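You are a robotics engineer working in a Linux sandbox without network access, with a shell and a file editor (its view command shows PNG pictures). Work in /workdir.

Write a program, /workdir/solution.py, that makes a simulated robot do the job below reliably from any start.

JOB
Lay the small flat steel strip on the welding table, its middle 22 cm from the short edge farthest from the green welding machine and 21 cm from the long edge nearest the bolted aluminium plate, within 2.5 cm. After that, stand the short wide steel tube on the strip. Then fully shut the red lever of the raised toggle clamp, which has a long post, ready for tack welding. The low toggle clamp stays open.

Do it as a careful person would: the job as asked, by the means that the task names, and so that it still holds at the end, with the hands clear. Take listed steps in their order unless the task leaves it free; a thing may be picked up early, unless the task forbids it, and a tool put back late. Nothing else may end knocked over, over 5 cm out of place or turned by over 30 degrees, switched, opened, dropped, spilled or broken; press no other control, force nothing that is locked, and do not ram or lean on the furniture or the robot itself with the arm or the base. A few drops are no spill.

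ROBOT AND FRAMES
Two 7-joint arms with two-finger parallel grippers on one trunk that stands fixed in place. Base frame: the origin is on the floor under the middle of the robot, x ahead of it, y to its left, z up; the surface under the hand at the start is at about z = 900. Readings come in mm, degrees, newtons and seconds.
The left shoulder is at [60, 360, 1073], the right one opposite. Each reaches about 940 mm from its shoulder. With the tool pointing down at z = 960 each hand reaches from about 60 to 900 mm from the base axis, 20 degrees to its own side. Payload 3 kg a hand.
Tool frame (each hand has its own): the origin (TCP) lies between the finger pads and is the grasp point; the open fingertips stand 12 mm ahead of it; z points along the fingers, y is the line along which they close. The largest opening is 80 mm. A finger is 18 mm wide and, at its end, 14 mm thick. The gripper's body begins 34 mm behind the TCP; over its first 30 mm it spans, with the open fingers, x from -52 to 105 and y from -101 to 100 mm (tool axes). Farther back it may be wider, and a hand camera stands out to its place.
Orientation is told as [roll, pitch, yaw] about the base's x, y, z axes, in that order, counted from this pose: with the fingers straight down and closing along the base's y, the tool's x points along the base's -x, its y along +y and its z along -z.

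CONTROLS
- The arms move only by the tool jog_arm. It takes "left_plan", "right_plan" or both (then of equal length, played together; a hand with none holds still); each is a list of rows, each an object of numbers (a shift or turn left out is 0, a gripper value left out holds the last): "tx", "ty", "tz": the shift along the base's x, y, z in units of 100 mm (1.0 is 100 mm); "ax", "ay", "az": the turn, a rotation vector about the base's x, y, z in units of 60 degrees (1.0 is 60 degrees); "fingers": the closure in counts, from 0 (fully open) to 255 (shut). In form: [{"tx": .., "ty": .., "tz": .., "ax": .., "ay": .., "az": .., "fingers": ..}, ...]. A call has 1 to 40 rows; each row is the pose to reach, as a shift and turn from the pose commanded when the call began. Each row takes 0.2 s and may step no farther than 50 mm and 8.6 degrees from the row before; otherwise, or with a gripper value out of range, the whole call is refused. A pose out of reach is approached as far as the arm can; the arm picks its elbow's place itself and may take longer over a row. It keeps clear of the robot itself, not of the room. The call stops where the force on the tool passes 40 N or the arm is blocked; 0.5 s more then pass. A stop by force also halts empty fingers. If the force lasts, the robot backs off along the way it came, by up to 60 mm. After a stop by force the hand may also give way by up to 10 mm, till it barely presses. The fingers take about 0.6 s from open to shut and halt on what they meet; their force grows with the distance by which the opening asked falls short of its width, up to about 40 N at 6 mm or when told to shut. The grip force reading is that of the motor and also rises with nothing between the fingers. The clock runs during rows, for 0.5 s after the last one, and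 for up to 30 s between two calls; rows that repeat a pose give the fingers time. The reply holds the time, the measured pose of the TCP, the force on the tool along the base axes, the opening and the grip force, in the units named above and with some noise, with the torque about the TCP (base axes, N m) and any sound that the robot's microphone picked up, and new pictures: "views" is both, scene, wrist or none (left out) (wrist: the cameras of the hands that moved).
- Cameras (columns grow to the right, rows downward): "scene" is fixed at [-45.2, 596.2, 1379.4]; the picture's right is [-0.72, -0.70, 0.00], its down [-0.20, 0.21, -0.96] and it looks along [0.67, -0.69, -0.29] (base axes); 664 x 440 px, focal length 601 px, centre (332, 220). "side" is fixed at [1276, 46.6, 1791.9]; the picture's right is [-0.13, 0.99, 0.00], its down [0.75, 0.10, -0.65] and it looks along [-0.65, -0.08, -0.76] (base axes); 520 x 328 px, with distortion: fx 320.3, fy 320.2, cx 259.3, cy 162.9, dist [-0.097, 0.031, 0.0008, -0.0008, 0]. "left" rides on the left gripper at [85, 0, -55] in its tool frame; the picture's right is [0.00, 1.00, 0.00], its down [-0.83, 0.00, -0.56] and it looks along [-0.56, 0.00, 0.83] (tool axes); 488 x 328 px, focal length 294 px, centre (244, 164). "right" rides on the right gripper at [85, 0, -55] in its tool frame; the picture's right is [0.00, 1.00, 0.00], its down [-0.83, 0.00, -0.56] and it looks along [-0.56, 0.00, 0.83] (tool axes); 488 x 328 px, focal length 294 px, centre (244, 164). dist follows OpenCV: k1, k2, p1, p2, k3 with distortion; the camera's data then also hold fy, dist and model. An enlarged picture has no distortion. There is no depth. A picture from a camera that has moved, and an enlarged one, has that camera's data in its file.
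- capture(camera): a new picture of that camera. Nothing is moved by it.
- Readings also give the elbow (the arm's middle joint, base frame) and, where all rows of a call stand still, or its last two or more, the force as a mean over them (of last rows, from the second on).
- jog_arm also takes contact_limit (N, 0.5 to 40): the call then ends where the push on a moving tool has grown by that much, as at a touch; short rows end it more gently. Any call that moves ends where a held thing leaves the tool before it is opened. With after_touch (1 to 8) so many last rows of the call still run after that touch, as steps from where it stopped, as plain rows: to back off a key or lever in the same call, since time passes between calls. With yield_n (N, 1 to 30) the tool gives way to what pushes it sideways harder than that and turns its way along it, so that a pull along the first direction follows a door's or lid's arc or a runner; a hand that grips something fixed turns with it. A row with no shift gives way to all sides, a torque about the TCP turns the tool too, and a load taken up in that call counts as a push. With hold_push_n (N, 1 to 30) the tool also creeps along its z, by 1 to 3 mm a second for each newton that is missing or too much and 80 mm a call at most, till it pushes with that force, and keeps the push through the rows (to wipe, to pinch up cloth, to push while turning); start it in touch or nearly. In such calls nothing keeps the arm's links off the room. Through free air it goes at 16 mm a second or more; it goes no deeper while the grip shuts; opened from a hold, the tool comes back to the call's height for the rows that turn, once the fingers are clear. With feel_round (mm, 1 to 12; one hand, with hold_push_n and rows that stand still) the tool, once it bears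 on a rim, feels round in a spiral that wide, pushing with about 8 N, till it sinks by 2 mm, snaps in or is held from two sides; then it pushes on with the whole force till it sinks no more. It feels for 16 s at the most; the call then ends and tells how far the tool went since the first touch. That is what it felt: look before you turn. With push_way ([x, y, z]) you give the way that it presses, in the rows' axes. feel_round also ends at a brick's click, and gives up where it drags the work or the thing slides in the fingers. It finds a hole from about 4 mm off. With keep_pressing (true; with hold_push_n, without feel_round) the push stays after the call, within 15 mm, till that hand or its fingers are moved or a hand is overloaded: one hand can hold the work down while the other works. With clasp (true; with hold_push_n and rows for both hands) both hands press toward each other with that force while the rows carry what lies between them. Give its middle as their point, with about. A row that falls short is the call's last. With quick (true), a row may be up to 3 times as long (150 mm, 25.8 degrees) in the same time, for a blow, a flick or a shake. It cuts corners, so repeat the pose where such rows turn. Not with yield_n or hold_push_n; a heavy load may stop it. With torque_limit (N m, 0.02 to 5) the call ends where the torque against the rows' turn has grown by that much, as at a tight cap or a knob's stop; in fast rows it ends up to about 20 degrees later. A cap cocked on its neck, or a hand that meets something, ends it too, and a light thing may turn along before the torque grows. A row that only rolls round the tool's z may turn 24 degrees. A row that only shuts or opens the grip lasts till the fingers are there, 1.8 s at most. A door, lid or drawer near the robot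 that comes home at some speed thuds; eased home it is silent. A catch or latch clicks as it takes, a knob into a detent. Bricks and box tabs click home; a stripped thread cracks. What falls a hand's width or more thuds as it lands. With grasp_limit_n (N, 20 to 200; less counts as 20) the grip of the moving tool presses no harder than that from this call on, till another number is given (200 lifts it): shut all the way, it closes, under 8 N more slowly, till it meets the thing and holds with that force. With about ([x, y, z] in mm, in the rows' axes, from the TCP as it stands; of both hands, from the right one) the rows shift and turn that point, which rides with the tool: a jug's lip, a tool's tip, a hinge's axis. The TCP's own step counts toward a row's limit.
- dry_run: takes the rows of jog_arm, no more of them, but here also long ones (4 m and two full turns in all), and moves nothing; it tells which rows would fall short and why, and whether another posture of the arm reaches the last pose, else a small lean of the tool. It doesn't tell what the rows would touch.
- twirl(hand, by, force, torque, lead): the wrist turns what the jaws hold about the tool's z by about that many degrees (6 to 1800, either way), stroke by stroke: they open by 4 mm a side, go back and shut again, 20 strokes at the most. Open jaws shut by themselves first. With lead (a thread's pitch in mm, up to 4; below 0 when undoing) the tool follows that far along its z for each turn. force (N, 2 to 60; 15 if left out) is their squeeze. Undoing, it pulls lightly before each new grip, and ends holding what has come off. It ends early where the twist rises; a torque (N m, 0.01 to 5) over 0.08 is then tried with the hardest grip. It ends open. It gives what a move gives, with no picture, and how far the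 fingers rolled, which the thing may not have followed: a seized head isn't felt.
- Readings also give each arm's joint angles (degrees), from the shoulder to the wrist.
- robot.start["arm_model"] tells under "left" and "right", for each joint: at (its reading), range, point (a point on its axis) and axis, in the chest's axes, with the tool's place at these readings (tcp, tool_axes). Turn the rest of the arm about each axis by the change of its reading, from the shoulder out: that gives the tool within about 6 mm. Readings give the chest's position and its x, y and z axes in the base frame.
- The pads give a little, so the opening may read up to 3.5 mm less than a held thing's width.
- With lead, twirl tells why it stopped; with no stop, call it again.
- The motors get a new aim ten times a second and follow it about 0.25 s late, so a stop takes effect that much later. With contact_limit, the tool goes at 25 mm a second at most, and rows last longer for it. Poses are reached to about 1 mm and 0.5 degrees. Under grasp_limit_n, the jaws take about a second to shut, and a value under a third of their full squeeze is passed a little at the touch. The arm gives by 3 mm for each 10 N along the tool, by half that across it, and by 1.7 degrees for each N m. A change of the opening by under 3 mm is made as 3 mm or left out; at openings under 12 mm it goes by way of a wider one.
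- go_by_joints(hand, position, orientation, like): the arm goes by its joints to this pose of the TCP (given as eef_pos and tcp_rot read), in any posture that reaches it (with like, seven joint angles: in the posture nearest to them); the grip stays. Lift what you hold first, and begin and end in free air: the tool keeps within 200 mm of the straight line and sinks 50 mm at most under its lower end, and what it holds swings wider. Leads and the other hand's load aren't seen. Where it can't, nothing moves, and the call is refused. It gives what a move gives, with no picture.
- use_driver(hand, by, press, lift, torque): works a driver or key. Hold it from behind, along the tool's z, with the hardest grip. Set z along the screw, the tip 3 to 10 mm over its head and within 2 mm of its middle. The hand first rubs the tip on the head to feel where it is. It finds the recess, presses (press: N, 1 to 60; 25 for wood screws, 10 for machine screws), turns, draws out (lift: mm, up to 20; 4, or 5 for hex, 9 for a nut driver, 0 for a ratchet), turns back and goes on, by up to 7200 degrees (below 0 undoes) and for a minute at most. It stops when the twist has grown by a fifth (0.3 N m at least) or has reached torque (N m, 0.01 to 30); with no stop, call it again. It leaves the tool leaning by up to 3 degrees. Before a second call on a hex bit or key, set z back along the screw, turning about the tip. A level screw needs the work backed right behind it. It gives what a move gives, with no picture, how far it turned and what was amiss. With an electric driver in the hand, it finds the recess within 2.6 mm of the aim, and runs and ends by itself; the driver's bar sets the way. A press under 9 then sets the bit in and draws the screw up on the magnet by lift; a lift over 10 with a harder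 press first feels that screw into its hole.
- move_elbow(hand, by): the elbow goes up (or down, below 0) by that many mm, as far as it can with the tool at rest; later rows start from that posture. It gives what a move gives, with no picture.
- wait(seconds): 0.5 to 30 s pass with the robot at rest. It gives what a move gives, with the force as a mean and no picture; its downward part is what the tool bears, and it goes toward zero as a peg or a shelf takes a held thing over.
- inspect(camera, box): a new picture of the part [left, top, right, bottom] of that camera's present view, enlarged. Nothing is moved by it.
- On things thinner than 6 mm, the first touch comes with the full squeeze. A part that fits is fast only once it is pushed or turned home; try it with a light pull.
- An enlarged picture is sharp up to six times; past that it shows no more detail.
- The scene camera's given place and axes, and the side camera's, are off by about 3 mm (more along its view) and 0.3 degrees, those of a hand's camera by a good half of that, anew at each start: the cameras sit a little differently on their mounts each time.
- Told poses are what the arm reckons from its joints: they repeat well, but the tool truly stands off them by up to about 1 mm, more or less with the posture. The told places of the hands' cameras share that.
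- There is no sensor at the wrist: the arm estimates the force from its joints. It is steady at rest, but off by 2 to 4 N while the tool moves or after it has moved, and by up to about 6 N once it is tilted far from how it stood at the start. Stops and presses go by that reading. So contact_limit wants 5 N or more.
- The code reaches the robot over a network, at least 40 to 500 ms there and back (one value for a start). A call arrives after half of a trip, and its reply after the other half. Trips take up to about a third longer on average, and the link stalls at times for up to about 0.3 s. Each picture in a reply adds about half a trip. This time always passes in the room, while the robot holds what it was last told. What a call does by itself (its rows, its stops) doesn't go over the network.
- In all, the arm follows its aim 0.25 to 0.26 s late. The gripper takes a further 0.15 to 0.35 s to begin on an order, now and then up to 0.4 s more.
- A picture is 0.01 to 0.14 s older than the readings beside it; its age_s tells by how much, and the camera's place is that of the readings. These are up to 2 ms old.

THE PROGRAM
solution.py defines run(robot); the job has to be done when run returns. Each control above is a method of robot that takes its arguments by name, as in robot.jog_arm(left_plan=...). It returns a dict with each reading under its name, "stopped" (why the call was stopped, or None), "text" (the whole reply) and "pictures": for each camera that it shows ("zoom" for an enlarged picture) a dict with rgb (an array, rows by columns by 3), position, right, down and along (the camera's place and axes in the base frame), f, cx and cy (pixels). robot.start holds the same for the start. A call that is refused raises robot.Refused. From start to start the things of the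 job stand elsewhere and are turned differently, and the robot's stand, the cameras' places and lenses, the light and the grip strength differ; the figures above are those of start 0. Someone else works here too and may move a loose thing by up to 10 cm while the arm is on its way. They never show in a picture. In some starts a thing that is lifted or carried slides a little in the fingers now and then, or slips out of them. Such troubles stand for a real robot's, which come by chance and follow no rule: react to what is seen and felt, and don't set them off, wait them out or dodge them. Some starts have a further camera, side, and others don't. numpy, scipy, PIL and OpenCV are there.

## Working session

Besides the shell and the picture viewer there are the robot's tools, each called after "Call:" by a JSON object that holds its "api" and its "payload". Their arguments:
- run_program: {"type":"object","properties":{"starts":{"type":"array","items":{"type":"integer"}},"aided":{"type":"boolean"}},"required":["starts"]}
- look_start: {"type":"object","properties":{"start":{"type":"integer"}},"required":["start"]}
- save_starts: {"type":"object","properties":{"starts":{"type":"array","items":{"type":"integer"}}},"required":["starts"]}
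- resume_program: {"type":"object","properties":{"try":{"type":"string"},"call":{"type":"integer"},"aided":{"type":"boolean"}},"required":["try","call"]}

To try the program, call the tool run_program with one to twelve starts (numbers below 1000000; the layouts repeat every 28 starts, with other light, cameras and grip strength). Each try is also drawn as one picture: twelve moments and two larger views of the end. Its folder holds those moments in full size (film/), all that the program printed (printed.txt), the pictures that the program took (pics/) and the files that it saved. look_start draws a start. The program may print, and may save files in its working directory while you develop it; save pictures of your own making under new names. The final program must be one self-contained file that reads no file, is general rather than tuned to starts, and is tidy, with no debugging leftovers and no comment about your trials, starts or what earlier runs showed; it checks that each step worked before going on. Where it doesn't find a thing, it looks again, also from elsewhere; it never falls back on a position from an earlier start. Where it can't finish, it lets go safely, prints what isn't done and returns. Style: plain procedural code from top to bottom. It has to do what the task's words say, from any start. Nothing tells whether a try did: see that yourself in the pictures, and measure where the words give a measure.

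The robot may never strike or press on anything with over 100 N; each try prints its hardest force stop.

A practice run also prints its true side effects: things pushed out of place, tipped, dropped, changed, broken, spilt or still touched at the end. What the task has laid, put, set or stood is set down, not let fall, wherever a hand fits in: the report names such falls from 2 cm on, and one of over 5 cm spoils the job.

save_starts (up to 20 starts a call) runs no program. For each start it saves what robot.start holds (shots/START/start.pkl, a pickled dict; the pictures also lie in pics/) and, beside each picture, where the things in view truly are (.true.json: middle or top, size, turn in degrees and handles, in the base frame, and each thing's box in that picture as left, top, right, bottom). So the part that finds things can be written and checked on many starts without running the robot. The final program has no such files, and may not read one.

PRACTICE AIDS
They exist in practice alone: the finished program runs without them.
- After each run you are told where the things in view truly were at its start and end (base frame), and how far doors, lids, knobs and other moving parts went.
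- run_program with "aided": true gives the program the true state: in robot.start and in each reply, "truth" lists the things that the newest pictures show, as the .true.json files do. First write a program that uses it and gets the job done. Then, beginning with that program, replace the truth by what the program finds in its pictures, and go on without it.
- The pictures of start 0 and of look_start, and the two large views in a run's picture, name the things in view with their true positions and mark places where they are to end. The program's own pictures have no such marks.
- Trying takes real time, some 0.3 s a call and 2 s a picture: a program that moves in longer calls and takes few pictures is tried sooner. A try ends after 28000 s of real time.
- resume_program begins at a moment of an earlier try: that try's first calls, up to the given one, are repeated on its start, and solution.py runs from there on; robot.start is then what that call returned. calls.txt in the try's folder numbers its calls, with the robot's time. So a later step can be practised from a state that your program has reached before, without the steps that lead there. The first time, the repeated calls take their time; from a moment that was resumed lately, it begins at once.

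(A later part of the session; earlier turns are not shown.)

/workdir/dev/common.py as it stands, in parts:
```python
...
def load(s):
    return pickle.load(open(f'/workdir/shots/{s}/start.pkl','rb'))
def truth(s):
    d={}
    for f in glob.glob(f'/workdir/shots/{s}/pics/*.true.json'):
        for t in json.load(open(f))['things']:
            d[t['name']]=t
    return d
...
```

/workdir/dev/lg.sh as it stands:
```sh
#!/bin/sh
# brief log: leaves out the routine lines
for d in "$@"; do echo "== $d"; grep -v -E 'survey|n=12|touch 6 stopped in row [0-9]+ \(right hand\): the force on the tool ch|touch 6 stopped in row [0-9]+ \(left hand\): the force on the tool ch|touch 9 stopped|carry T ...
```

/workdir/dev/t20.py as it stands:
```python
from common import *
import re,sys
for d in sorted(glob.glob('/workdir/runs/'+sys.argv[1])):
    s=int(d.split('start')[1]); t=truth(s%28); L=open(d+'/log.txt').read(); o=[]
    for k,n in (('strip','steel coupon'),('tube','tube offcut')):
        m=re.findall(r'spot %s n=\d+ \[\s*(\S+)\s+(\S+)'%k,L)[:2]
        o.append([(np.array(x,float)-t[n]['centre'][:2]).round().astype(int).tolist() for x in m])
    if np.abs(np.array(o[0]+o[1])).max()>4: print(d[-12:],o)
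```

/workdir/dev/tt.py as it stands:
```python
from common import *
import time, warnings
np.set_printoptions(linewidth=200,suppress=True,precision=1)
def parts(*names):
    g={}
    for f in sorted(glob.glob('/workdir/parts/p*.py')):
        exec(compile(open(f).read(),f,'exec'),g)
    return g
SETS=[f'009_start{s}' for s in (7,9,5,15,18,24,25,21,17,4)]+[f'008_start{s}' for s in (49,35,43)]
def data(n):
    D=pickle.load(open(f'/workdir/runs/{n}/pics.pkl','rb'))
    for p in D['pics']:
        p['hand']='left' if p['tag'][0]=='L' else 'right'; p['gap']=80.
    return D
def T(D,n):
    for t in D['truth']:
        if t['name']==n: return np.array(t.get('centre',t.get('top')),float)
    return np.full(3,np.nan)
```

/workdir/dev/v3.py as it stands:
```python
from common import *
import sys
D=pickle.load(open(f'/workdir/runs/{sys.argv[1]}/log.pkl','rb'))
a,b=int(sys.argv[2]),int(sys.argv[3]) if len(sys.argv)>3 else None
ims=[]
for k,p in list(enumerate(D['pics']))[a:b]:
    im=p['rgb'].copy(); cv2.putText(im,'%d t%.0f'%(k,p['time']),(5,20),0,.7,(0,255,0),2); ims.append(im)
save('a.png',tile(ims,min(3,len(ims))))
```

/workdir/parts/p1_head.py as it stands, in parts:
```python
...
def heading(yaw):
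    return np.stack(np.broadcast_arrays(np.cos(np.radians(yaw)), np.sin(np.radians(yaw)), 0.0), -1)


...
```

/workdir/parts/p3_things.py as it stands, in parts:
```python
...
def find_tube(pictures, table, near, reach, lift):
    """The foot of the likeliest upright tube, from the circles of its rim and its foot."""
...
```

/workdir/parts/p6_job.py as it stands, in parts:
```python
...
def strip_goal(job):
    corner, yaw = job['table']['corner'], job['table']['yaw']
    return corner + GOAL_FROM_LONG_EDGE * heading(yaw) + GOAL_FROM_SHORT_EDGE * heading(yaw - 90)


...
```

View /workdir/runs/016_start7/film.png

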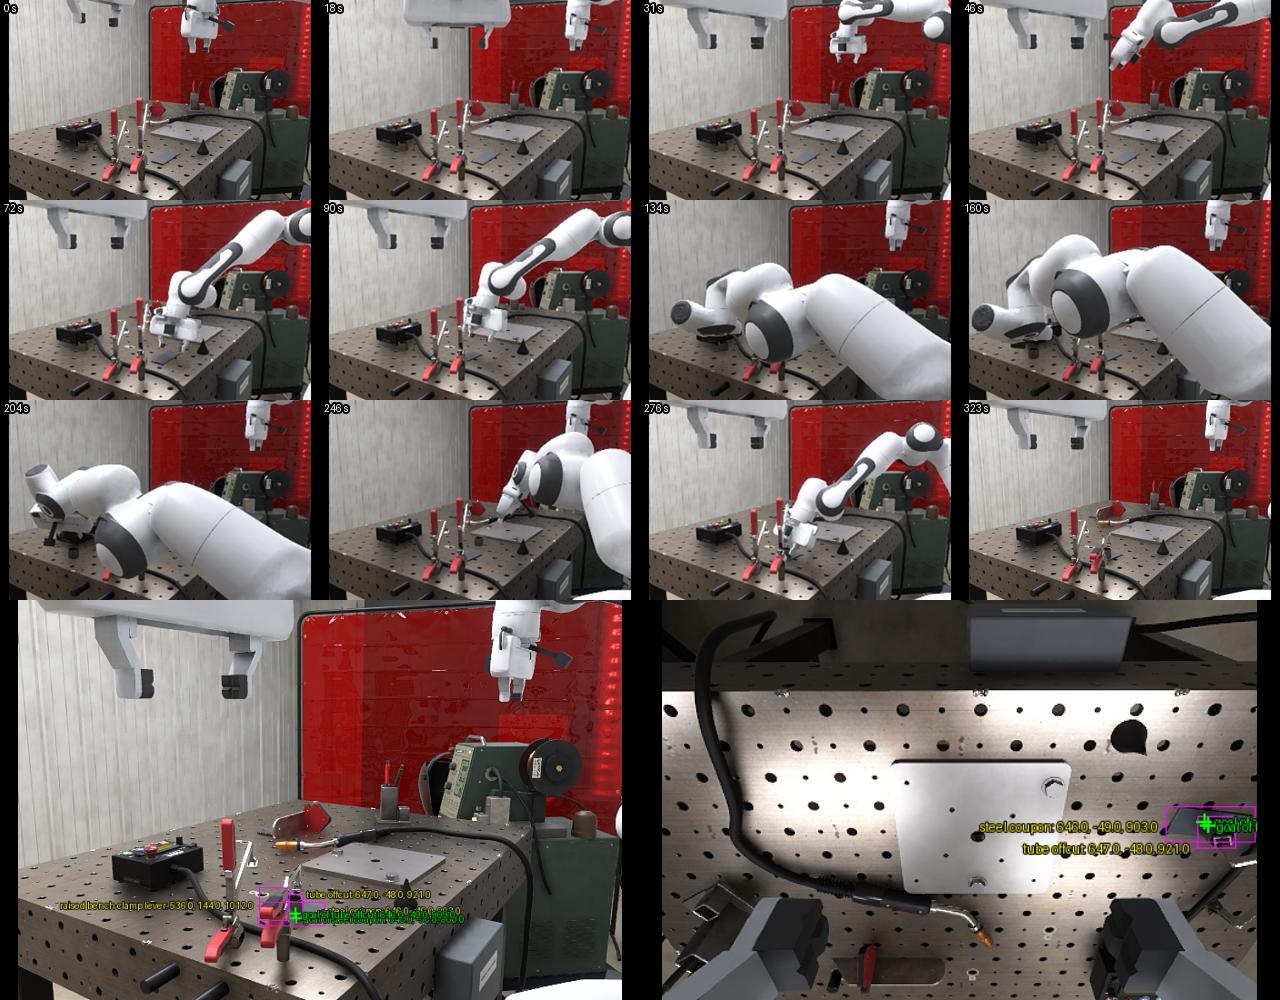

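Call:
{"api": "run_program", "payload": {"starts": [1013,2028,3057,4110,5203,6321,7458,8599,9676,10735]}}

```text
start 1013: the program ran to its end; ended at 175 s after 79 calls; force stops 0; side effects: none; picture: runs/017_start1013/film.png
truly, at the start (base frame, mm): steel coupon middle [552.0, -68.0, 903.0], turned 180.0 degrees; welding table rear corner top [650.0, -110.0, 900.0], turned 90.0 degrees; tube offcut middle [906.0, -150.0, 915.0], turned 87.0 degrees; raised bench clamp lever middle [556.0, 106.0, 1080.0], turned to 0.7 degrees (shut 118.0, open 0.0); raised bench clamp pad middle [628.0, -34.0, 1074.0], turned to -0.0 degrees (shut -25.0, open 35.0); raised bench clamp arm middle [588.0, 44.0, 1049.0], turned to 0.5 degrees (shut 0.0, open 43.0); low bench clamp lever middle [661.0, 100.0, 1033.0], turned to 0.3 degrees (shut 104.0, open 0.0); low bench clamp pad middle [741.0, -51.0, 988.0], turned to -0.0 degrees (shut -25.0, open 35.0); black pointer cone middle [497.0, -317.0, 928.0], turned 90.0 degrees; raised bench clamp middle [538.0, 141.0, 935.0], turned 117.0 degrees; low bench clamp arm middle [698.0, 30.0, 986.0], turned to 0.1 degrees (shut 0.0, open 28.0)
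truly, at the end (base frame, mm): steel coupon middle [647.0, -50.0, 903.0], turned 171.0 degrees; welding table rear corner top [650.0, -110.0, 900.0], turned 90.0 degrees; tube offcut middle [647.0, -52.0, 921.0], turned 109.0 degrees; raised bench clamp lever middle [536.0, 144.0, 1012.0], turned to 118.2 degrees (shut 118.0, open 0.0); black pointer cone middle [497.0, -317.0, 928.0], turned 90.0 degrees
truly, parts that move: raised bench clamp lever turns from 118 (shut) to 0 (open) degrees: 0.7 at the start, 0.7 to 118.2 on the way, 118.2 at the end; raised bench clamp pad turns from -25 (shut) to 35 (open) degrees: -0 at the start, -0 to -0 on the way, 0 at the end; raised bench clamp arm turns from 0 (shut) to 43 (open) degrees: 0.5 at the start, 0.5 to 42.4 on the way, 42.3 at the end; low bench clamp lever turns from 104 (shut) to 0 (open) degrees: 0.3 at the start, 0.3 to 0.3 on the way, 0.3 at the end; low bench clamp pad turns from -25 (shut) to 35 (open) degrees: -0 at the start, -0 to -0 on the way, -0 at the end; low bench clamp arm turns from 0 (shut) to 28 (open) degrees: 0.1 at the start, 0.1 to 0.1 on the way, 0.1 at the end; emergency stop button slides from 0 (shut) to 5 (open) mm: 0 at the start, 0 to 0 on the way, 0 at the end; torch trigger turns from 0 (shut) to 9 (open) degrees: -0 at the start, -0 to -0 on the way, -0 at the end
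cpu 34 [175]

start 2028: the program ran to its end; ended at 179 s after 77 calls; force stops 0; side effects: none; picture: runs/017_start2028/film.png
truly, at the start (base frame, mm): steel coupon middle [521.0, -201.0, 903.0], turned -180.0 degrees; welding table rear corner top [600.0, -110.0, 900.0], turned 90.0 degrees; tube offcut middle [909.0, -223.0, 915.0], turned -125.0 degrees; raised bench clamp lever middle [506.0, 106.0, 1080.0], turned to 0.7 degrees (shut 118.0, open 0.0); raised bench clamp pad middle [578.0, -34.0, 1074.0], turned to -0.0 degrees (shut -25.0, open 35.0); raised bench clamp arm middle [538.0, 44.0, 1049.0], turned to 0.5 degrees (shut 0.0, open 43.0); low bench clamp lever middle [611.0, 100.0, 1033.0], turned to 0.3 degrees (shut 104.0, open 0.0); raised bench clamp middle [488.0, 141.0, 935.0], turned 117.0 degrees; low bench clamp pad middle [691.0, -51.0, 988.0], turned to -0.0 degrees (shut -25.0, open 35.0); low bench clamp arm middle [648.0, 30.0, 986.0], turned to 0.1 degrees (shut 0.0, open 28.0); low bench clamp middle [589.0, 140.0, 911.0], turned 118.0 degrees
truly, at the end (base frame, mm): steel coupon middle [596.0, -51.0, 903.0], turned 177.0 degrees; welding table rear corner top [600.0, -110.0, 900.0], turned 90.0 degrees; tube offcut middle [597.0, -50.0, 921.0], turned -87.0 degrees; raised bench clamp lever middle [486.0, 144.0, 1012.0], turned to 118.2 degrees (shut 118.0, open 0.0); black pointer cone middle [423.0, -327.0, 928.0], turned 90.0 degrees
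truly, parts that move: raised bench clamp lever turns from 118 (shut) to 0 (open) degrees: 0.7 at the start, 0.7 to 118.2 on the way, 118.2 at the end; raised bench clamp pad turns from -25 (shut) to 35 (open) degrees: -0 at the start, -0 to -0 on the way, 0 at the end; raised bench clamp arm turns from 0 (shut) to 43 (open) degrees: 0.5 at the start, 0.5 to 42.4 on the way, 42.3 at the end; low bench clamp lever turns from 104 (shut) to 0 (open) degrees: 0.3 at the start, 0.3 to 0.3 on the way, 0.3 at the end; low bench clamp pad turns from -25 (shut) to 35 (open) degrees: -0 at the start, -0 to -0 on the way, -0 at the end; low bench clamp arm turns from 0 (shut) to 28 (open) degrees: 0.1 at the start, 0.1 to 0.1 on the way, 0.1 at the end; emergency stop button slides from 0 (shut) to 5 (open) mm: 0 at the start, 0 to 0 on the way, 0 at the end; torch trigger turns from 0 (shut) to 9 (open) degrees: -0 at the start, -0 to -0 on the way, -0 at the end
cpu 38 [179]

start 3057: the program ran to its end; ended at 173 s after 77 calls; force stops 0; side effects: none; picture: runs/017_start3057/film.png
truly, at the start (base frame, mm): steel coupon middle [552.0, -68.0, 903.0], turned -180.0 degrees; welding table rear corner top [650.0, -110.0, 900.0], turned 90.0 degrees; tube offcut middle [906.0, -150.0, 915.0], turned 87.0 degrees; raised bench clamp lever middle [556.0, 107.0, 1080.0], turned to 0.7 degrees (shut 118.0, open 0.0); raised bench clamp pad middle [628.0, -34.0, 1074.0], turned to -0.0 degrees (shut -25.0, open 35.0); low bench clamp lever middle [661.0, 100.0, 1033.0], turned to 0.3 degrees (shut 104.0, open 0.0); raised bench clamp arm middle [588.0, 44.0, 1049.0], turned to 0.5 degrees (shut 0.0, open 43.0); raised bench clamp middle [538.0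, 141.0, 935.0], turned 117.0 degrees; low bench clamp pad middle [741.0, -51.0, 988.0], turned to -0.0 degrees (shut -25.0, open 35.0); low bench clamp arm middle [698.0, 30.0, 986.0], turned to 0.1 degrees (shut 0.0, open 28.0); low bench clamp middle [639.0, 140.0, 911.0], turned 118.0 degrees; black pointer cone middle [497.0, -317.0, 928.0], turned 90.0 degrees; long stop pin middle [613.0, 189.0, 873.0], turned -90.0 degrees
truly, at the end (base frame, mm): steel coupon middle [646.0, -50.0, 903.0], turned 171.0 degrees; welding table rear corner top [650.0, -110.0, 900.0], turned 90.0 degrees; tube offcut middle [647.0, -50.0, 921.0], turned 106.0 degrees; raised bench clamp lever middle [536.0, 144.0, 1012.0], turned to 118.2 degrees (shut 118.0, open 0.0); black pointer cone middle [497.0, -317.0, 928.0], turned 90.0 degrees
truly, parts that move: raised bench clamp lever turns from 118 (shut) to 0 (open) degrees: 0.7 at the start, 0.7 to 118.2 on the way, 118.2 at the end; raised bench clamp pad turns from -25 (shut) to 35 (open) degrees: -0 at the start, -0 to -0 on the way, 0 at the end; low bench clamp lever turns from 104 (shut) to 0 (open) degrees: 0.3 at the start, 0.3 to 0.3 on the way, 0.3 at the end; raised bench clamp arm turns from 0 (shut) to 43 (open) degrees: 0.5 at the start, 0.5 to 42.4 on the way, 42.3 at the end; low bench clamp pad turns from -25 (shut) to 35 (open) degrees: -0 at the start, -0 to -0 on the way, -0 at the end; low bench clamp arm turns from 0 (shut) to 28 (open) degrees: 0.1 at the start, 0.1 to 0.1 on the way, 0.1 at the end; emergency stop button slides from 0 (shut) to 5 (open) mm: 0 at the start, 0 to 0 on the way, 0 at the end; torch trigger turns from 0 (shut) to 9 (open) degrees: -0 at the start, -0 to -0 on the way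, -0 at the end
cpu 34 [173]

start 4110: the program ran to its end; ended at 172 s after 77 calls; force stops 0; side effects: none; picture: runs/017_start4110/film.png
truly, at the start (base frame, mm): steel coupon middle [777.0, -98.0, 903.0], turned -180.0 degrees; welding table rear corner top [650.0, -110.0, 900.0], turned 90.0 degrees; tube offcut middle [956.0, -258.0, 915.0], turned 177.0 degrees; raised bench clamp lever middle [556.0, 107.0, 1080.0], turned to 0.7 degrees (shut 118.0, open 0.0); raised bench clamp pad middle [628.0, -34.0, 1074.0], turned to -0.0 degrees (shut -25.0, open 35.0); low bench clamp lever middle [661.0, 100.0, 1033.0], turned to 0.3 degrees (shut 104.0, open 0.0); raised bench clamp arm middle [588.0, 44.0, 1049.0], turned to 0.5 degrees (shut 0.0, open 43.0); black pointer cone middle [474.0, -327.0, 928.0], turned 90.0 degrees; raised bench clamp middle [538.0, 141.0, 935.0], turned 117.0 degrees; low bench clamp pad middle [741.0, -51.0, 988.0], turned to -0.0 degrees (shut -25.0, open 35.0); low bench clamp arm middle [698.0, 30.0, 986.0], turned to 0.1 degrees (shut 0.0, open 28.0); low bench clamp middle [639.0, 140.0, 911.0], turned 118.0 degrees
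truly, at the end (base frame, mm): steel coupon middle [646.0, -49.0, 903.0], turned 172.0 degrees; welding table rear corner top [650.0, -110.0, 900.0], turned 90.0 degrees; tube offcut middle [647.0, -49.0, 921.0], turned -130.0 degrees; raised bench clamp lever middle [536.0, 144.0, 1012.0], turned to 118.2 degrees (shut 118.0, open 0.0); black pointer cone middle [474.0, -327.0, 928.0], turned 90.0 degrees
truly, parts that move: raised bench clamp lever turns from 118 (shut) to 0 (open) degrees: 0.7 at the start, 0.7 to 118.2 on the way, 118.2 at the end; raised bench clamp pad turns from -25 (shut) to 35 (open) degrees: -0 at the start, -0 to -0 on the way, 0 at the end; low bench clamp lever turns from 104 (shut) to 0 (open) degrees: 0.3 at the start, 0.3 to 0.3 on the way, 0.3 at the end; raised bench clamp arm turns from 0 (shut) to 43 (open) degrees: 0.5 at the start, 0.5 to 42.4 on the way, 42.3 at the end; low bench clamp pad turns from -25 (shut) to 35 (open) degrees: -0 at the start, -0 to -0 on the way, -0 at the end; low bench clamp arm turns from 0 (shut) to 28 (open) degrees: 0.1 at the start, 0.1 to 0.1 on the way, 0.1 at the end; emergency stop button slides from 0 (shut) to 5 (open) mm: 0 at the start, 0 to 0 on the way, 0 at the end; torch trigger turns from 0 (shut) to 9 (open) degrees: -0 at the start, -0 to -0 on the way, -0 at the end
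cpu 39 [172]

start 5203: the program ran to its end; ended at 160 s after 75 calls; force stops 0; side effects: none; picture: runs/017_start5203/film.png
truly, at the start (base frame, mm): steel coupon middle [717.0, -171.0, 903.0], turned 180.0 degrees; welding table rear corner top [650.0, -110.0, 900.0], turned 90.0 degrees; tube offcut middle [828.0, -201.0, 915.0], turned -6.0 degrees; raised bench clamp lever middle [556.0, 106.0, 1080.0], turned to 0.7 degrees (shut 118.0, open 0.0); raised bench clamp arm middle [588.0, 44.0, 1049.0], turned to 0.5 degrees (shut 0.0, open 43.0); raised bench clamp pad middle [628.0, -34.0, 1074.0], turned to -0.0 degrees (shut -25.0, open 35.0); low bench clamp lever middle [661.0, 100.0, 1033.0], turned to 0.3 degrees (shut 104.0, open 0.0); raised bench clamp middle [538.0, 141.0, 935.0], turned 117.0 degrees; low bench clamp arm middle [698.0, 30.0, 986.0], turned to 0.1 degrees (shut 0.0, open 28.0); black pointer cone middle [470.0, -327.0, 928.0], turned 90.0 degrees
truly, at the end (base frame, mm): steel coupon middle [647.0, -50.0, 903.0], turned 176.0 degrees; welding table rear corner top [650.0, -110.0, 900.0], turned 90.0 degrees; tube offcut middle [647.0, -53.0, 921.0], turned 49.0 degrees; raised bench clamp lever middle [536.0, 144.0, 1012.0], turned to 118.2 degrees (shut 118.0, open 0.0); black pointer cone middle [470.0, -327.0, 928.0], turned 90.0 degrees
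truly, parts that move: raised bench clamp lever turns from 118 (shut) to 0 (open) degrees: 0.7 at the start, 0.7 to 118.2 on the way, 118.2 at the end; raised bench clamp arm turns from 0 (shut) to 43 (open) degrees: 0.5 at the start, 0.5 to 42.4 on the way, 42.3 at the end; raised bench clamp pad turns from -25 (shut) to 35 (open) degrees: -0 at the start, -0 to -0 on the way, 0 at the end; low bench clamp lever turns from 104 (shut) to 0 (open) degrees: 0.3 at the start, 0.3 to 0.3 on the way, 0.3 at the end; low bench clamp arm turns from 0 (shut) to 28 (open) degrees: 0.1 at the start, 0.1 to 0.1 on the way, 0.1 at the end; low bench clamp pad turns from -25 (shut) to 35 (open) degrees: -0 at the start, -0 to -0 on the way, -0 at the end; emergency stop button slides from 0 (shut) to 5 (open) mm: 0 at the start, 0 to 0 on the way, 0 at the end; torch trigger turns from 0 (shut) to 9 (open) degrees: -0 at the start, -0 to -0 on the way, -0 at the end
cpu 37 [160]

start 6321: the program ran to its end; ended at 212 s after 79 calls; force stops 0; side effects: none; picture: runs/017_start6321/film.png
truly, at the start (base frame, mm): steel coupon middle [809.0, -137.0, 903.0], turned 180.0 degrees; welding table rear corner top [700.0, -160.0, 900.0], turned 90.0 degrees; tube offcut middle [933.0, -131.0, 915.0], turned 78.0 degrees; raised bench clamp lever middle [606.0, 56.0, 1080.0], turned to 0.7 degrees (shut 118.0, open 0.0); raised bench clamp arm middle [638.0, -6.0, 1049.0], turned to 0.5 degrees (shut 0.0, open 43.0); low bench clamp lever middle [711.0, 50.0, 1033.0], turned to 0.3 degrees (shut 104.0, open 0.0); raised bench clamp pad middle [678.0, -84.0, 1074.0], turned to -0.0 degrees (shut -25.0, open 35.0); raised bench clamp middle [588.0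, 91.0, 935.0], turned 117.0 degrees; low bench clamp middle [689.0, 90.0, 911.0], turned 118.0 degrees; low bench clamp arm middle [748.0, -20.0, 986.0], turned to 0.1 degrees (shut 0.0, open 28.0); long stop pin middle [663.0, 139.0, 873.0], turned -90.0 degrees
truly, at the end (base frame, mm): steel coupon middle [696.0, -100.0, 903.0], turned 173.0 degrees; welding table rear corner top [700.0, -160.0, 900.0], turned 90.0 degrees; tube offcut middle [699.0, -96.0, 921.0], turned 85.0 degrees; raised bench clamp lever middle [586.0, 94.0, 1012.0], turned to 118.2 degrees (shut 118.0, open 0.0)
truly, parts that move: raised bench clamp lever turns from 118 (shut) to 0 (open) degrees: 0.7 at the start, 0.7 to 118.2 on the way, 118.2 at the end; raised bench clamp arm turns from 0 (shut) to 43 (open) degrees: 0.5 at the start, 0.5 to 42.4 on the way, 42.3 at the end; low bench clamp lever turns from 104 (shut) to 0 (open) degrees: 0.3 at the start, 0.3 to 0.3 on the way, 0.3 at the end; raised bench clamp pad turns from -25 (shut) to 35 (open) degrees: -0 at the start, -0 to -0 on the way, 0 at the end; low bench clamp arm turns from 0 (shut) to 28 (open) degrees: 0.1 at the start, 0.1 to 0.1 on the way, 0.1 at the end; low bench clamp pad turns from -25 (shut) to 35 (open) degrees: -0 at the start, -0 to -0 on the way, -0 at the end; torch trigger turns from 0 (shut) to 9 (open) degrees: -0 at the start, -0 to -0 on the way, -0 at the end; pendant power switch turns from -12 (shut) to 12 (open) degrees: 12 at the start, 12 to 12 on the way, 12 at the end
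cpu 66 [212]

start 7458: the program ran to its end; ended at 165 s after 79 calls; force stops 0; side effects: none; picture: runs/017_start7458/film.png
truly, at the start (base frame, mm): steel coupon middle [409.0, -208.0, 903.0], turned -180.0 degrees; welding table rear corner top [550.0, -110.0, 900.0], turned 90.0 degrees; tube offcut middle [894.0, -207.0, 915.0], turned -76.0 degrees; raised bench clamp lever middle [456.0, 107.0, 1080.0], turned to 0.7 degrees (shut 118.0, open 0.0); raised bench clamp pad middle [528.0, -34.0, 1074.0], turned to -0.0 degrees (shut -25.0, open 35.0); raised bench clamp arm middle [488.0, 44.0, 1049.0], turned to 0.5 degrees (shut 0.0, open 43.0); low bench clamp lever middle [561.0, 100.0, 1033.0], turned to 0.3 degrees (shut 104.0, open 0.0); raised bench clamp middle [438.0, 141.0, 935.0], turned 117.0 degrees; low bench clamp pad middle [641.0, -51.0, 988.0], turned to -0.0 degrees (shut -25.0, open 35.0); black pointer cone middle [372.0, -327.0, 928.0], turned 90.0 degrees; low bench clamp arm middle [598.0, 30.0, 986.0], turned to 0.1 degrees (shut 0.0, open 28.0); low bench clamp middle [539.0, 140.0, 911.0], turned 118.0 degrees
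truly, at the end (base frame, mm): steel coupon middle [546.0, -51.0, 903.0], turned 175.0 degrees; welding table rear corner top [550.0, -110.0, 900.0], turned 90.0 degrees; tube offcut middle [547.0, -52.0, 921.0], turned -65.0 degrees; raised bench clamp lever middle [436.0, 144.0, 1012.0], turned to 118.2 degrees (shut 118.0, open 0.0); black pointer cone middle [372.0, -327.0, 928.0], turned 90.0 degrees
truly, parts that move: raised bench clamp lever turns from 118 (shut) to 0 (open) degrees: 0.7 at the start, 0.7 to 118.2 on the way, 118.2 at the end; raised bench clamp pad turns from -25 (shut) to 35 (open) degrees: -0 at the start, -0 to -0 on the way, 0 at the end; raised bench clamp arm turns from 0 (shut) to 43 (open) degrees: 0.5 at the start, 0.5 to 42.4 on the way, 42.3 at the end; low bench clamp lever turns from 104 (shut) to 0 (open) degrees: 0.3 at the start, 0.3 to 0.3 on the way, 0.3 at the end; low bench clamp pad turns from -25 (shut) to 35 (open) degrees: -0 at the start, -0 to -0 on the way, -0 at the end; low bench clamp arm turns from 0 (shut) to 28 (open) degrees: 0.1 at the start, 0.1 to 0.1 on the way, 0.1 at the end; emergency stop button slides from 0 (shut) to 5 (open) mm: 0 at the start, 0 to 0 on the way, 0 at the end; torch trigger turns from 0 (shut) to 9 (open) degrees: -0 at the start, -0 to -0 on the way, -0 at the end
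cpu 34 [165]

start 8599: the program ran to its end; ended at 195 s after 92 calls; force stops 0; side effects: none; picture: runs/017_start8599/film.png
truly, at the start (base frame, mm): steel coupon middle [638.0, -209.0, 903.0], turned -180.0 degrees; welding table rear corner top [600.0, -110.0, 900.0], turned 90.0 degrees; tube offcut middle [886.0, -230.0, 915.0], turned 4.0 degrees; raised bench clamp lever middle [506.0, 106.0, 1080.0], turned to 0.7 degrees (shut 118.0, open 0.0); raised bench clamp arm middle [538.0, 44.0, 1049.0], turned to 0.5 degrees (shut 0.0, open 43.0); raised bench clamp pad middle [578.0, -34.0, 1074.0], turned to -0.0 degrees (shut -25.0, open 35.0); low bench clamp lever middle [611.0, 100.0, 1033.0], turned to 0.3 degrees (shut 104.0, open 0.0); raised bench clamp middle [488.0, 141.0, 935.0], turned 117.0 degrees; black pointer cone middle [419.0, -317.0, 928.0], turned 90.0 degrees; low bench clamp arm middle [648.0, 30.0, 986.0], turned to 0.1 degrees (shut 0.0, open 28.0); low bench clamp middle [589.0, 140.0, 911.0], turned 118.0 degrees; low bench clamp pad middle [691.0, -51.0, 988.0], turned to -0.0 degrees (shut -25.0, open 35.0); long stop pin middle [563.0, 189.0, 873.0], turned -90.0 degrees
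truly, at the end (base frame, mm): steel coupon middle [597.0, -51.0, 903.0], turned 173.0 degrees; welding table rear corner top [600.0, -110.0, 900.0], turned 90.0 degrees; tube offcut middle [599.0, -50.0, 921.0], turned 3.0 degrees; raised bench clamp lever middle [486.0, 144.0, 1012.0], turned to 118.2 degrees (shut 118.0, open 0.0); black pointer cone middle [419.0, -317.0, 928.0], turned 90.0 degrees
truly, parts that move: raised bench clamp lever turns from 118 (shut) to 0 (open) degrees: 0.7 at the start, 0.7 to 118.2 on the way, 118.2 at the end; raised bench clamp arm turns from 0 (shut) to 43 (open) degrees: 0.5 at the start, 0.5 to 42.4 on the way, 42.3 at the end; raised bench clamp pad turns from -25 (shut) to 35 (open) degrees: -0 at the start, -0 to -0 on the way, 0 at the end; low bench clamp lever turns from 104 (shut) to 0 (open) degrees: 0.3 at the start, 0.3 to 0.3 on the way, 0.3 at the end; low bench clamp arm turns from 0 (shut) to 28 (open) degrees: 0.1 at the start, 0.1 to 0.1 on the way, 0.1 at the end; low bench clamp pad turns from -25 (shut) to 35 (open) degrees: -0 at the start, -0 to -0 on the way, -0 at the end; emergency stop button slides from 0 (shut) to 5 (open) mm: 0 at the start, 0 to 0 on the way, 0 at the end; torch trigger turns from 0 (shut) to 9 (open) degrees: -0 at the start, -0 to -0 on the way, -0 at the end
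cpu 44 [195]

start 9676: the program ran to its end; ended at 173 s after 79 calls; force stops 0; side effects: none; picture: runs/017_start9676/film.png
truly, at the start (base frame, mm): steel coupon middle [534.0, -83.0, 903.0], turned -180.0 degrees; welding table rear corner top [650.0, -110.0, 900.0], turned 90.0 degrees; tube offcut middle [887.0, -198.0, 915.0], turned -103.0 degrees; raised bench clamp lever middle [556.0, 106.0, 1080.0], turned to 0.7 degrees (shut 118.0, open 0.0); raised bench clamp pad middle [628.0, -34.0, 1074.0], turned to -0.0 degrees (shut -25.0, open 35.0); raised bench clamp arm middle [588.0, 44.0, 1049.0], turned to 0.5 degrees (shut 0.0, open 43.0); low bench clamp lever middle [661.0, 100.0, 1033.0], turned to 0.3 degrees (shut 104.0, open 0.0); black pointer cone middle [497.0, -237.0, 928.0], turned 90.0 degrees; low bench clamp pad middle [741.0, -51.0, 988.0], turned to -0.0 degrees (shut -25.0, open 35.0); raised bench clamp middle [538.0, 141.0, 935.0], turned 117.0 degrees; low bench clamp arm middle [698.0, 30.0, 986.0], turned to 0.1 degrees (shut 0.0, open 28.0)
truly, at the end (base frame, mm): steel coupon middle [646.0, -50.0, 903.0], turned 173.0 degrees; welding table rear corner top [650.0, -110.0, 900.0], turned 90.0 degrees; tube offcut middle [647.0, -47.0, 921.0], turned -96.0 degrees; raised bench clamp lever middle [536.0, 144.0, 1012.0], turned to 118.2 degrees (shut 118.0, open 0.0); black pointer cone middle [497.0, -237.0, 928.0], turned 90.0 degrees
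truly, parts that move: raised bench clamp lever turns from 118 (shut) to 0 (open) degrees: 0.7 at the start, 0.7 to 118.2 on the way, 118.2 at the end; raised bench clamp pad turns from -25 (shut) to 35 (open) degrees: -0 at the start, -0 to -0 on the way, 0 at the end; raised bench clamp arm turns from 0 (shut) to 43 (open) degrees: 0.5 at the start, 0.5 to 42.4 on the way, 42.3 at the end; low bench clamp lever turns from 104 (shut) to 0 (open) degrees: 0.3 at the start, 0.3 to 0.3 on the way, 0.3 at the end; low bench clamp pad turns from -25 (shut) to 35 (open) degrees: -0 at the start, -0 to -0 on the way, -0 at the end; low bench clamp arm turns from 0 (shut) to 28 (open) degrees: 0.1 at the start, 0.1 to 0.1 on the way, 0.1 at the end; emergency stop button slides from 0 (shut) to 5 (open) mm: 0 at the start, 0 to 0 on the way, 0 at the end; torch trigger turns from 0 (shut) to 9 (open) degrees: -0 at the start, -0 to -0 on the way, -0 at the end
cpu 33 [173]

start 10735: the program ran to its end; ended at 170 s after 75 calls; force stops 0; side effects: none; picture: runs/017_start10735/film.png
truly, at the start (base frame, mm): steel coupon middle [557.0, -209.0, 903.0], turned -180.0 degrees; welding table rear corner top [650.0, -160.0, 900.0], turned 90.0 degrees; tube offcut middle [910.0, -273.0, 915.0], turned 94.0 degrees; raised bench clamp lever middle [556.0, 57.0, 1080.0], turned to 0.7 degrees (shut 118.0, open 0.0); raised bench clamp pad middle [628.0, -84.0, 1074.0], turned to -0.0 degrees (shut -25.0, open 35.0); raised bench clamp arm middle [588.0, -6.0, 1049.0], turned to 0.5 degrees (shut 0.0, open 43.0); black pointer cone middle [497.0, -367.0, 928.0], turned 90.0 degrees; low bench clamp lever middle [661.0, 50.0, 1033.0], turned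 to 0.3 degrees (shut 104.0, open 0.0); raised bench clamp middle [538.0, 91.0, 935.0], turned 117.0 degrees; low bench clamp pad middle [741.0, -101.0, 988.0], turned to -0.0 degrees (shut -25.0, open 35.0); low bench clamp arm middle [698.0, -20.0, 986.0], turned to 0.1 degrees (shut 0.0, open 28.0)
truly, at the end (base frame, mm): steel coupon middle [647.0, -100.0, 903.0], turned 176.0 degrees; welding table rear corner top [650.0, -160.0, 900.0], turned 90.0 degrees; tube offcut middle [647.0, -99.0, 921.0], turned 104.0 degrees; raised bench clamp lever middle [536.0, 94.0, 1012.0], turned to 118.2 degrees (shut 118.0, open 0.0); black pointer cone middle [497.0, -367.0, 928.0], turned 90.0 degrees
truly, parts that move: raised bench clamp lever turns from 118 (shut) to 0 (open) degrees: 0.7 at the start, 0.7 to 118.2 on the way, 118.2 at the end; raised bench clamp pad turns from -25 (shut) to 35 (open) degrees: -0 at the start, -0 to -0 on the way, 0 at the end; raised bench clamp arm turns from 0 (shut) to 43 (open) degrees: 0.5 at the start, 0.5 to 42.4 on the way, 42.3 at the end; low bench clamp lever turns from 104 (shut) to 0 (open) degrees: 0.3 at the start, 0.3 to 0.3 on the way, 0.3 at the end; low bench clamp pad turns from -25 (shut) to 35 (open) degrees: -0 at the start, -0 to -0 on the way, -0 at the end; low bench clamp arm turns from 0 (shut) to 28 (open) degrees: 0.1 at the start, 0.1 to 0.1 on the way, 0.1 at the end; emergency stop button slides from 0 (shut) to 5 (open) mm: 0 at the start, 0 to 0 on the way, 0 at the end; torch trigger turns from 0 (shut) to 9 (open) degrees: -0 at the start, -0 to -0 on the way, -0 at the end
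cpu 37 [170]
```

```bash
cd /workdir/runs; sed -i 's/|grasp True|/|grasp True|n=13|n=2 .* score 0.[3-6]|goal=5,0 cost [12][0-9] |/' ../dev/lg.sh; ../dev/lg.sh 017_*; cd ../dev; python t20.py '01[67]_*'
```

```text
== 017_start1013
== 017_start10735
== 017_start2028
== 017_start3057
== 017_start4110
== 017_start5203
== 017_start6321
[102] choose_transfer right goal=5,0 cost 33 clr [10. 14. 20. 40. 27. 19. 28.] short 0.1 [47. 37.  5. 26. 54. 58. 47. 30. 22.  1. -1.]
[102] plan_travel clr [54. 57. 17.] short 0.0
== 017_start7458
== 017_start8599
[75] move right to [ 625.8 -160.9  924.6   82.3   11.1] err [ 0.   0.2  0.3 -0.1  0.3] F [1.1, 0.5, 0.8] gap 35.5 touch None stopped in row 6 (right hand): the held thing left the tool;
[75] carry False gap 35.5 at [ 625.8 -160.7  924.9   82.2   11.4]
[86] spot strip n=2 [ 632.7 -121.3  899.6] yaw 83.7 score 0.76
== 017_start9676
17_start9676 [[[1, -1], [0, -3]], [[0, -2], [0, -6]]]
```

```bash
cd /workdir/runs; cut -c1-200 017_start9676/log.txt; cd ../dev; cat > t21.py <<'E'
from tt import *
import sys
globals().update(parts())
for d in sorted(glob.glob('/workdir/runs/01[67]_*')):
    D=pickle.load(open(d+'/log.pkl','rb')); job=D['job']; t=truth(int(d.split('start')[1])%28)
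    G=strip_goal(job)-(np.array(t['welding table rear corner']['top'])+[-5,60,0])
    np.set_printoptions(precision=2)
    print(d[-10:],G.round(1),'%.2f'%job['table']['yaw'],job['errors']['right'],job['errors']['left'])
E
python t21.py; python v3.py 017_start9676 13 16
```

```text
[40] spot strip n=12 [535.  -84.3 900.8] yaw 91.3 score 0.83
[40] spot tube n=12 [ 887.5 -200.5  900.8] yaw 0.0 score 0.79
[40] survey corner [436.4 167.4 900.8] goal [646.5 -52.5 900.8] clamps [(([563.4,  90.1, 976.5]), 116.8, 20.9, 0.36), (([665.5,  90.8, 928.8]), 118.4, 12.0, 0.51)]
[40] choose_transfer right goal=5,0 cost 15 clr [20. 22. 35. 47. 24. 26. 32.] short 0.0 [91. 14. 32.  0. 72. 62. 52. 10. -8.  0. -0.]
[62] spot strip n=1 [534.3 -85.6 900.8] yaw 91.2 score 0.93
[71] move right to [ 534.9 -118.   907.7   91.2   14.1] err [ 0.8 -0.   6.7 -0.2  0. ] F [0.4, 0.6, -0.4] gap 72.0 touch 6 stopped in row 14 (right hand): the force on the tool change
[74] grasp True gap 49.7 at [ 535.8 -118.1  915.1   91.1   14.1] clr [19. 21. 36. 44. 24. 26. 32.]
[82] move right to [642.5 -85.  907.1  83.1  14.1] err [-0.2 -0.   8.1  0.1  0. ] F [0.1, 0.1, -2.2] gap 49.7 touch 6 stopped in row 9 (right hand): the force on the tool changed
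[82] carry True gap 49.7 at [642.3 -85.  915.2  83.2  14.1]
[87] spot strip n=1 [646.2 -52.9 900.8] yaw 83.9 score 0.92
[87] choose_transfer right goal=5,0 cost 11 clr [23. 31. 30. 36. 23. 26. 32.] short 0.0 [67. 30.  2. 24. 63. 54. 39. 15.  6. -0. -1.]
[107] spot tube n=1 [ 886.5 -203.5  900.8] yaw 0.0 score 0.84
[117] grasp True gap 36.8 at [ 885.8 -204.8  924.2   67.1   30.5] clr [23. 29. 34. 35. 22. 27. 29.]
[126] move right to [645.8 -54.4 922.2  71.8  30.2] err [-0.4  0.5  8.6 -0.2  0.2] F [1.2, -0.4, -1.5] gap 36.3 touch 6 stopped in row 8 (right hand): the force on the tool changed
[126] carry True gap 36.3 at [645.4 -53.9 930.8  71.6  30.4]
[132] spot tube n=1 [645.9 -51.6 906.8] yaw 0.0 score 0.90
[132] spot strip n=1 [645.9 -52.6 900.8] yaw 83.9 score 0.56
[158] move left to [ 517.3  181.2 1030.5  -63.2    0. ] err [-0.5  0.5  7.3  0.2  0. ] F [1.2, 1.7, 0.2] gap 0.0 touch 9 stopped in row 9 (left hand): the force on the tool changed 
[163] push_lever True
[169] lever_stands False
[169] spot strip n=2 [645.5 -50.6 900.8] yaw 83.7 score 0.48
[169] spot tube n=2 [647.9 -48.6 906.8] yaw 0.0 score 0.60
16_start20 [ 0.8 -0.  -0.5] 0.01 [ 0.09 -0.04  0.16 -0.52 -0.51 -0.54] [-0.04 -0.09 -0.29  0.39 -1.75  0.18]
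16_start22 [ 0.3 -0.   1.2] 0.17 [-0.01  0.13  0.03  0.79 -0.63 -0.26] [ 0.12  0.03  0.02 -1.34 -0.7  -1.51]
16_start23 [ 0.8 -0.5 -0.1] -0.03 [-0.06  0.03 -0.02 -0.94  0.27 -3.07] [-0.1  -0.04 -0.18  0.3   0.63 -4.26]
16_start25 [ 0.8 -0.7 -1. ] -0.00 [-0.19 -0.1   0.06  1.02 -0.07  0.16] [-0.03  0.01  0.07  1.06 -0.39  0.02]
16_start26 [ 1.5 -1.1 -1.3] -0.01 [-0.1  -0.1   0.18 -0.94 -1.14 -0.05] [-0.15 -0.08 -0.07 -0.48  0.41  1.52]
16_start27 [ 1.4 -0.3 -0.2] 0.03 [ 0.02  0.06 -0.06 -1.23 -1.7   0.64] [-0.05  0.02 -0.   -0.37  1.05 -0.83]
016_start7 [ 0.6 -1.2  1.7] 0.03 [ 0.08  0.02 -0.07 -2.26  0.77  1.16] [ 0.15  0.19 -0.03  0.41  0.55 -1.21]
_start1013 [ 0.9 -0.5 -0.2] 0.02 [-0.03 -0.09  0.17  0.5   0.64  2.29] [-0.1  -0.01  0.22  1.4  -1.2   4.63]
start10735 [ 1.  -0.3  0.5] 0.02 [ 0.13  0.03  0.08 -0.87  0.59 -1.11] [-0.1   0.07 -0.13 -0.29 -0.9  -1.4 ]
_start2028 [ 0.9 -0.9  0.3] 0.04 [-0.13  0.14 -0.12 -1.65 -0.23 -0.63] [-0.02 -0.06 -0.07  0.56  0.04 -3.76]
_start3057 [ 1.1 -0.2 -0.1] 0.01 [ 0.01 -0.04  0.25  0.91 -2.25  1.68] [-0.13 -0.05  0.21  0.02 -1.52  1.61]
_start4110 [ 0.3 -0.6  0.6] 0.03 [ 0.03  0.26 -0.12 -0.97 -0.93  2.35] [-0.03 -0.1   0.07  2.31  0.78 -4.76]
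_start5203 [ 0.9 -0.5 -0.7] -0.05 [ 0.06  0.05 -0.01  0.12 -0.64  1.72] [-0.23 -0.1   0.12 -2.17 -0.57 -3.13]
_start6321 [ 0.2 -1.9 -0.3] 0.04 [-0.06  0.06 -0.15 -0.9  -1.74 -0.32] [ 0.09 -0.1  -0.11  0.29  2.95 -3.75]
_start7458 [ 0.9 -0.8 -0.1] 0.11 [ 0.14 -0.03 -0.02  1.08 -1.21 -1.16] [ 0.17  0.04 -0.17 -0.57  1.03 -3.98]
_start8599 [ 0.8  0.6 -0.4] 0.15 [ 0.   -0.11  0.07  0.37  0.32 -0.01] [-0.26  0.06 -0.2  -0.29 -3.11  0.81]
_start9676 [ 1.5 -2.5  0.8] 0.02 [ 0.13  0.01 -0.16 -0.01 -0.51  1.83] [0.07 0.08 0.1  0.45 0.82 0.87]
```

View /workdir/view/a.png

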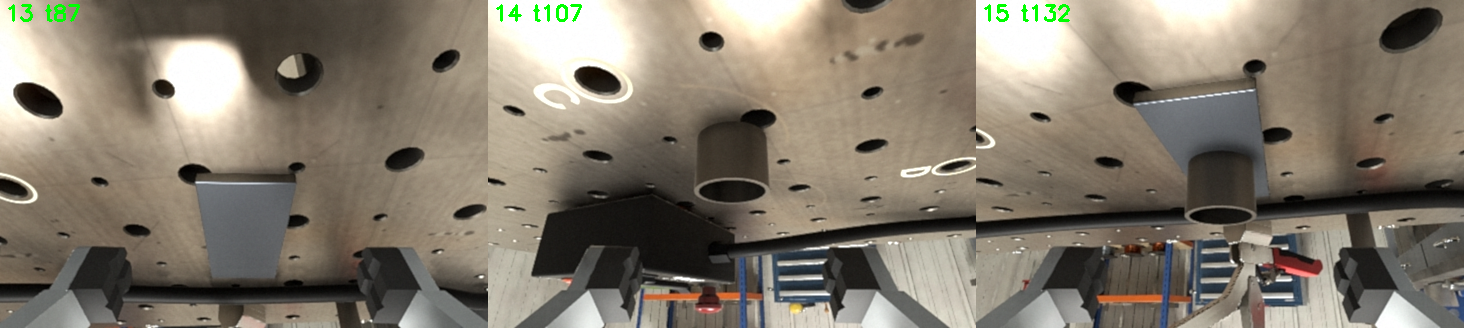

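```bash
cd /workdir/dev; cat > t22.py <<'E'
from tt import *
import re
globals().update(parts())
R=[]
for d in sorted(glob.glob('/workdir/runs/01[3-7]_*')):
    D=pickle.load(open(d+'/log.pkl','rb')); job=D['job']; t=truth(int(d.split('start')[1])%28); L=open(d+'/log.txt').read()
    T0=np.array(t['tube offcut']['centre'],float)
    m=re.findall(r'\[(\d+)\] spot tube n=(\d+) \[\s*(\S+)\s+(\S+)',L); sv=np.array(m[0][2:],float); tt_=float(m[1][0])
    p=min(D['pics'],key=lambda p:abs(p['time']-tt_)); h=p['pose'][3]; ax=np.array([heading(h),heading(h+90)])[:,:2]*(1 if p['pose'][4]>0 else -1)
    fs=[find_tube([p],job['table'],T0,20,z) for z in np.arange(-4,4.1,.5)]; b=max(fs,key=lambda f:f['score'])
    e=lambda x:ax@(x[:2]-T0[:2])
    R.append(np.r_[e(sv),e(fs[8]['at']),e(b['at']),b['at'][2]-900,job['table']['z']-900,p['pose'][4],p['position'][2]-930])
R=np.array(R); np.set_printoptions(precision=1)
print(R[np.abs(R[:,:6]).max(1)>2.6]); print('mean',R.mean(0)); print('std',R.std(0)); print('max',np.abs(R).max(0))
a=(R[:,0]+R[:,2])/2; print('avg',a.std(),np.abs(a).max()); a=(R[:,0]+R[:,4])/2; print('avg free',a.std(),np.abs(a).max())
E
python t22.py
```

```text
[[ -0.7  -1.4  -1.4  -0.1   3.   -1.1  -2.8  -0.8  30.5  50.5]
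 [  0.3   1.2  -0.5   0.8   3.1   0.8  -1.4   0.6  29.8  54.6]
 [  0.4   0.3   1.4  -0.3   4.5   0.4  -2.4  -0.9  31.4  49.4]
 [  0.8  -0.2   1.   -0.3   2.9  -0.9   0.2   1.7  31.6  54.2]
 [  1.1   1.5   0.4   0.9   3.5   0.7  -1.4   0.1  31.   52.8]
 [ -0.2   0.1  -0.7   1.3   3.5   1.   -1.7   0.8  31.2  54.2]
 [  0.5   0.2  -1.   -0.2   3.1  -0.4  -1.    0.5  29.9  55.6]
 [  0.4   1.9  -0.7   1.2   3.4   1.1  -0.3   1.2  30.6  54. ]
 [  0.1   0.3   2.2   0.5   3.6   0.3  -2.   -1.   30.   58.6]
 [ -0.   -0.4   1.2  -0.8   3.1  -0.4  -2.3  -1.3  30.3  51.4]
 [  0.7  -0.9  -4.   -1.4  -4.   -1.4  -0.8   1.7 -63.7 161.8]
 [ -0.4   0.7  -0.2  -1.    2.9  -0.7  -0.9   0.6  31.7  51.5]
 [ -0.5  -0.5   0.    0.    3.2  -0.   -2.2  -0.7  31.8  55.5]
 [  1.3   0.6   3.1   0.8  -0.6   0.8   1.1  -0.4  31.7  54.1]
 [ -2.1  -1.4  -5.   -1.    0.4  -0.9  -1.7   0.8  30.5  50.5]]
mean [-0.   0.1 -0.1  0.1  1.3  0.  -1.1  0.1 19.1 68.9]
std [ 0.8  0.8  1.6  0.8  1.9  0.7  1.3  0.7 28.2 34.4]
max [  2.1   1.9   5.    1.4   4.5   1.5   4.3   1.7  63.7 161.8]
avg 1.0647915586586998 3.549472545230305
avg free 1.0309975343195605 2.4400148841024882
```

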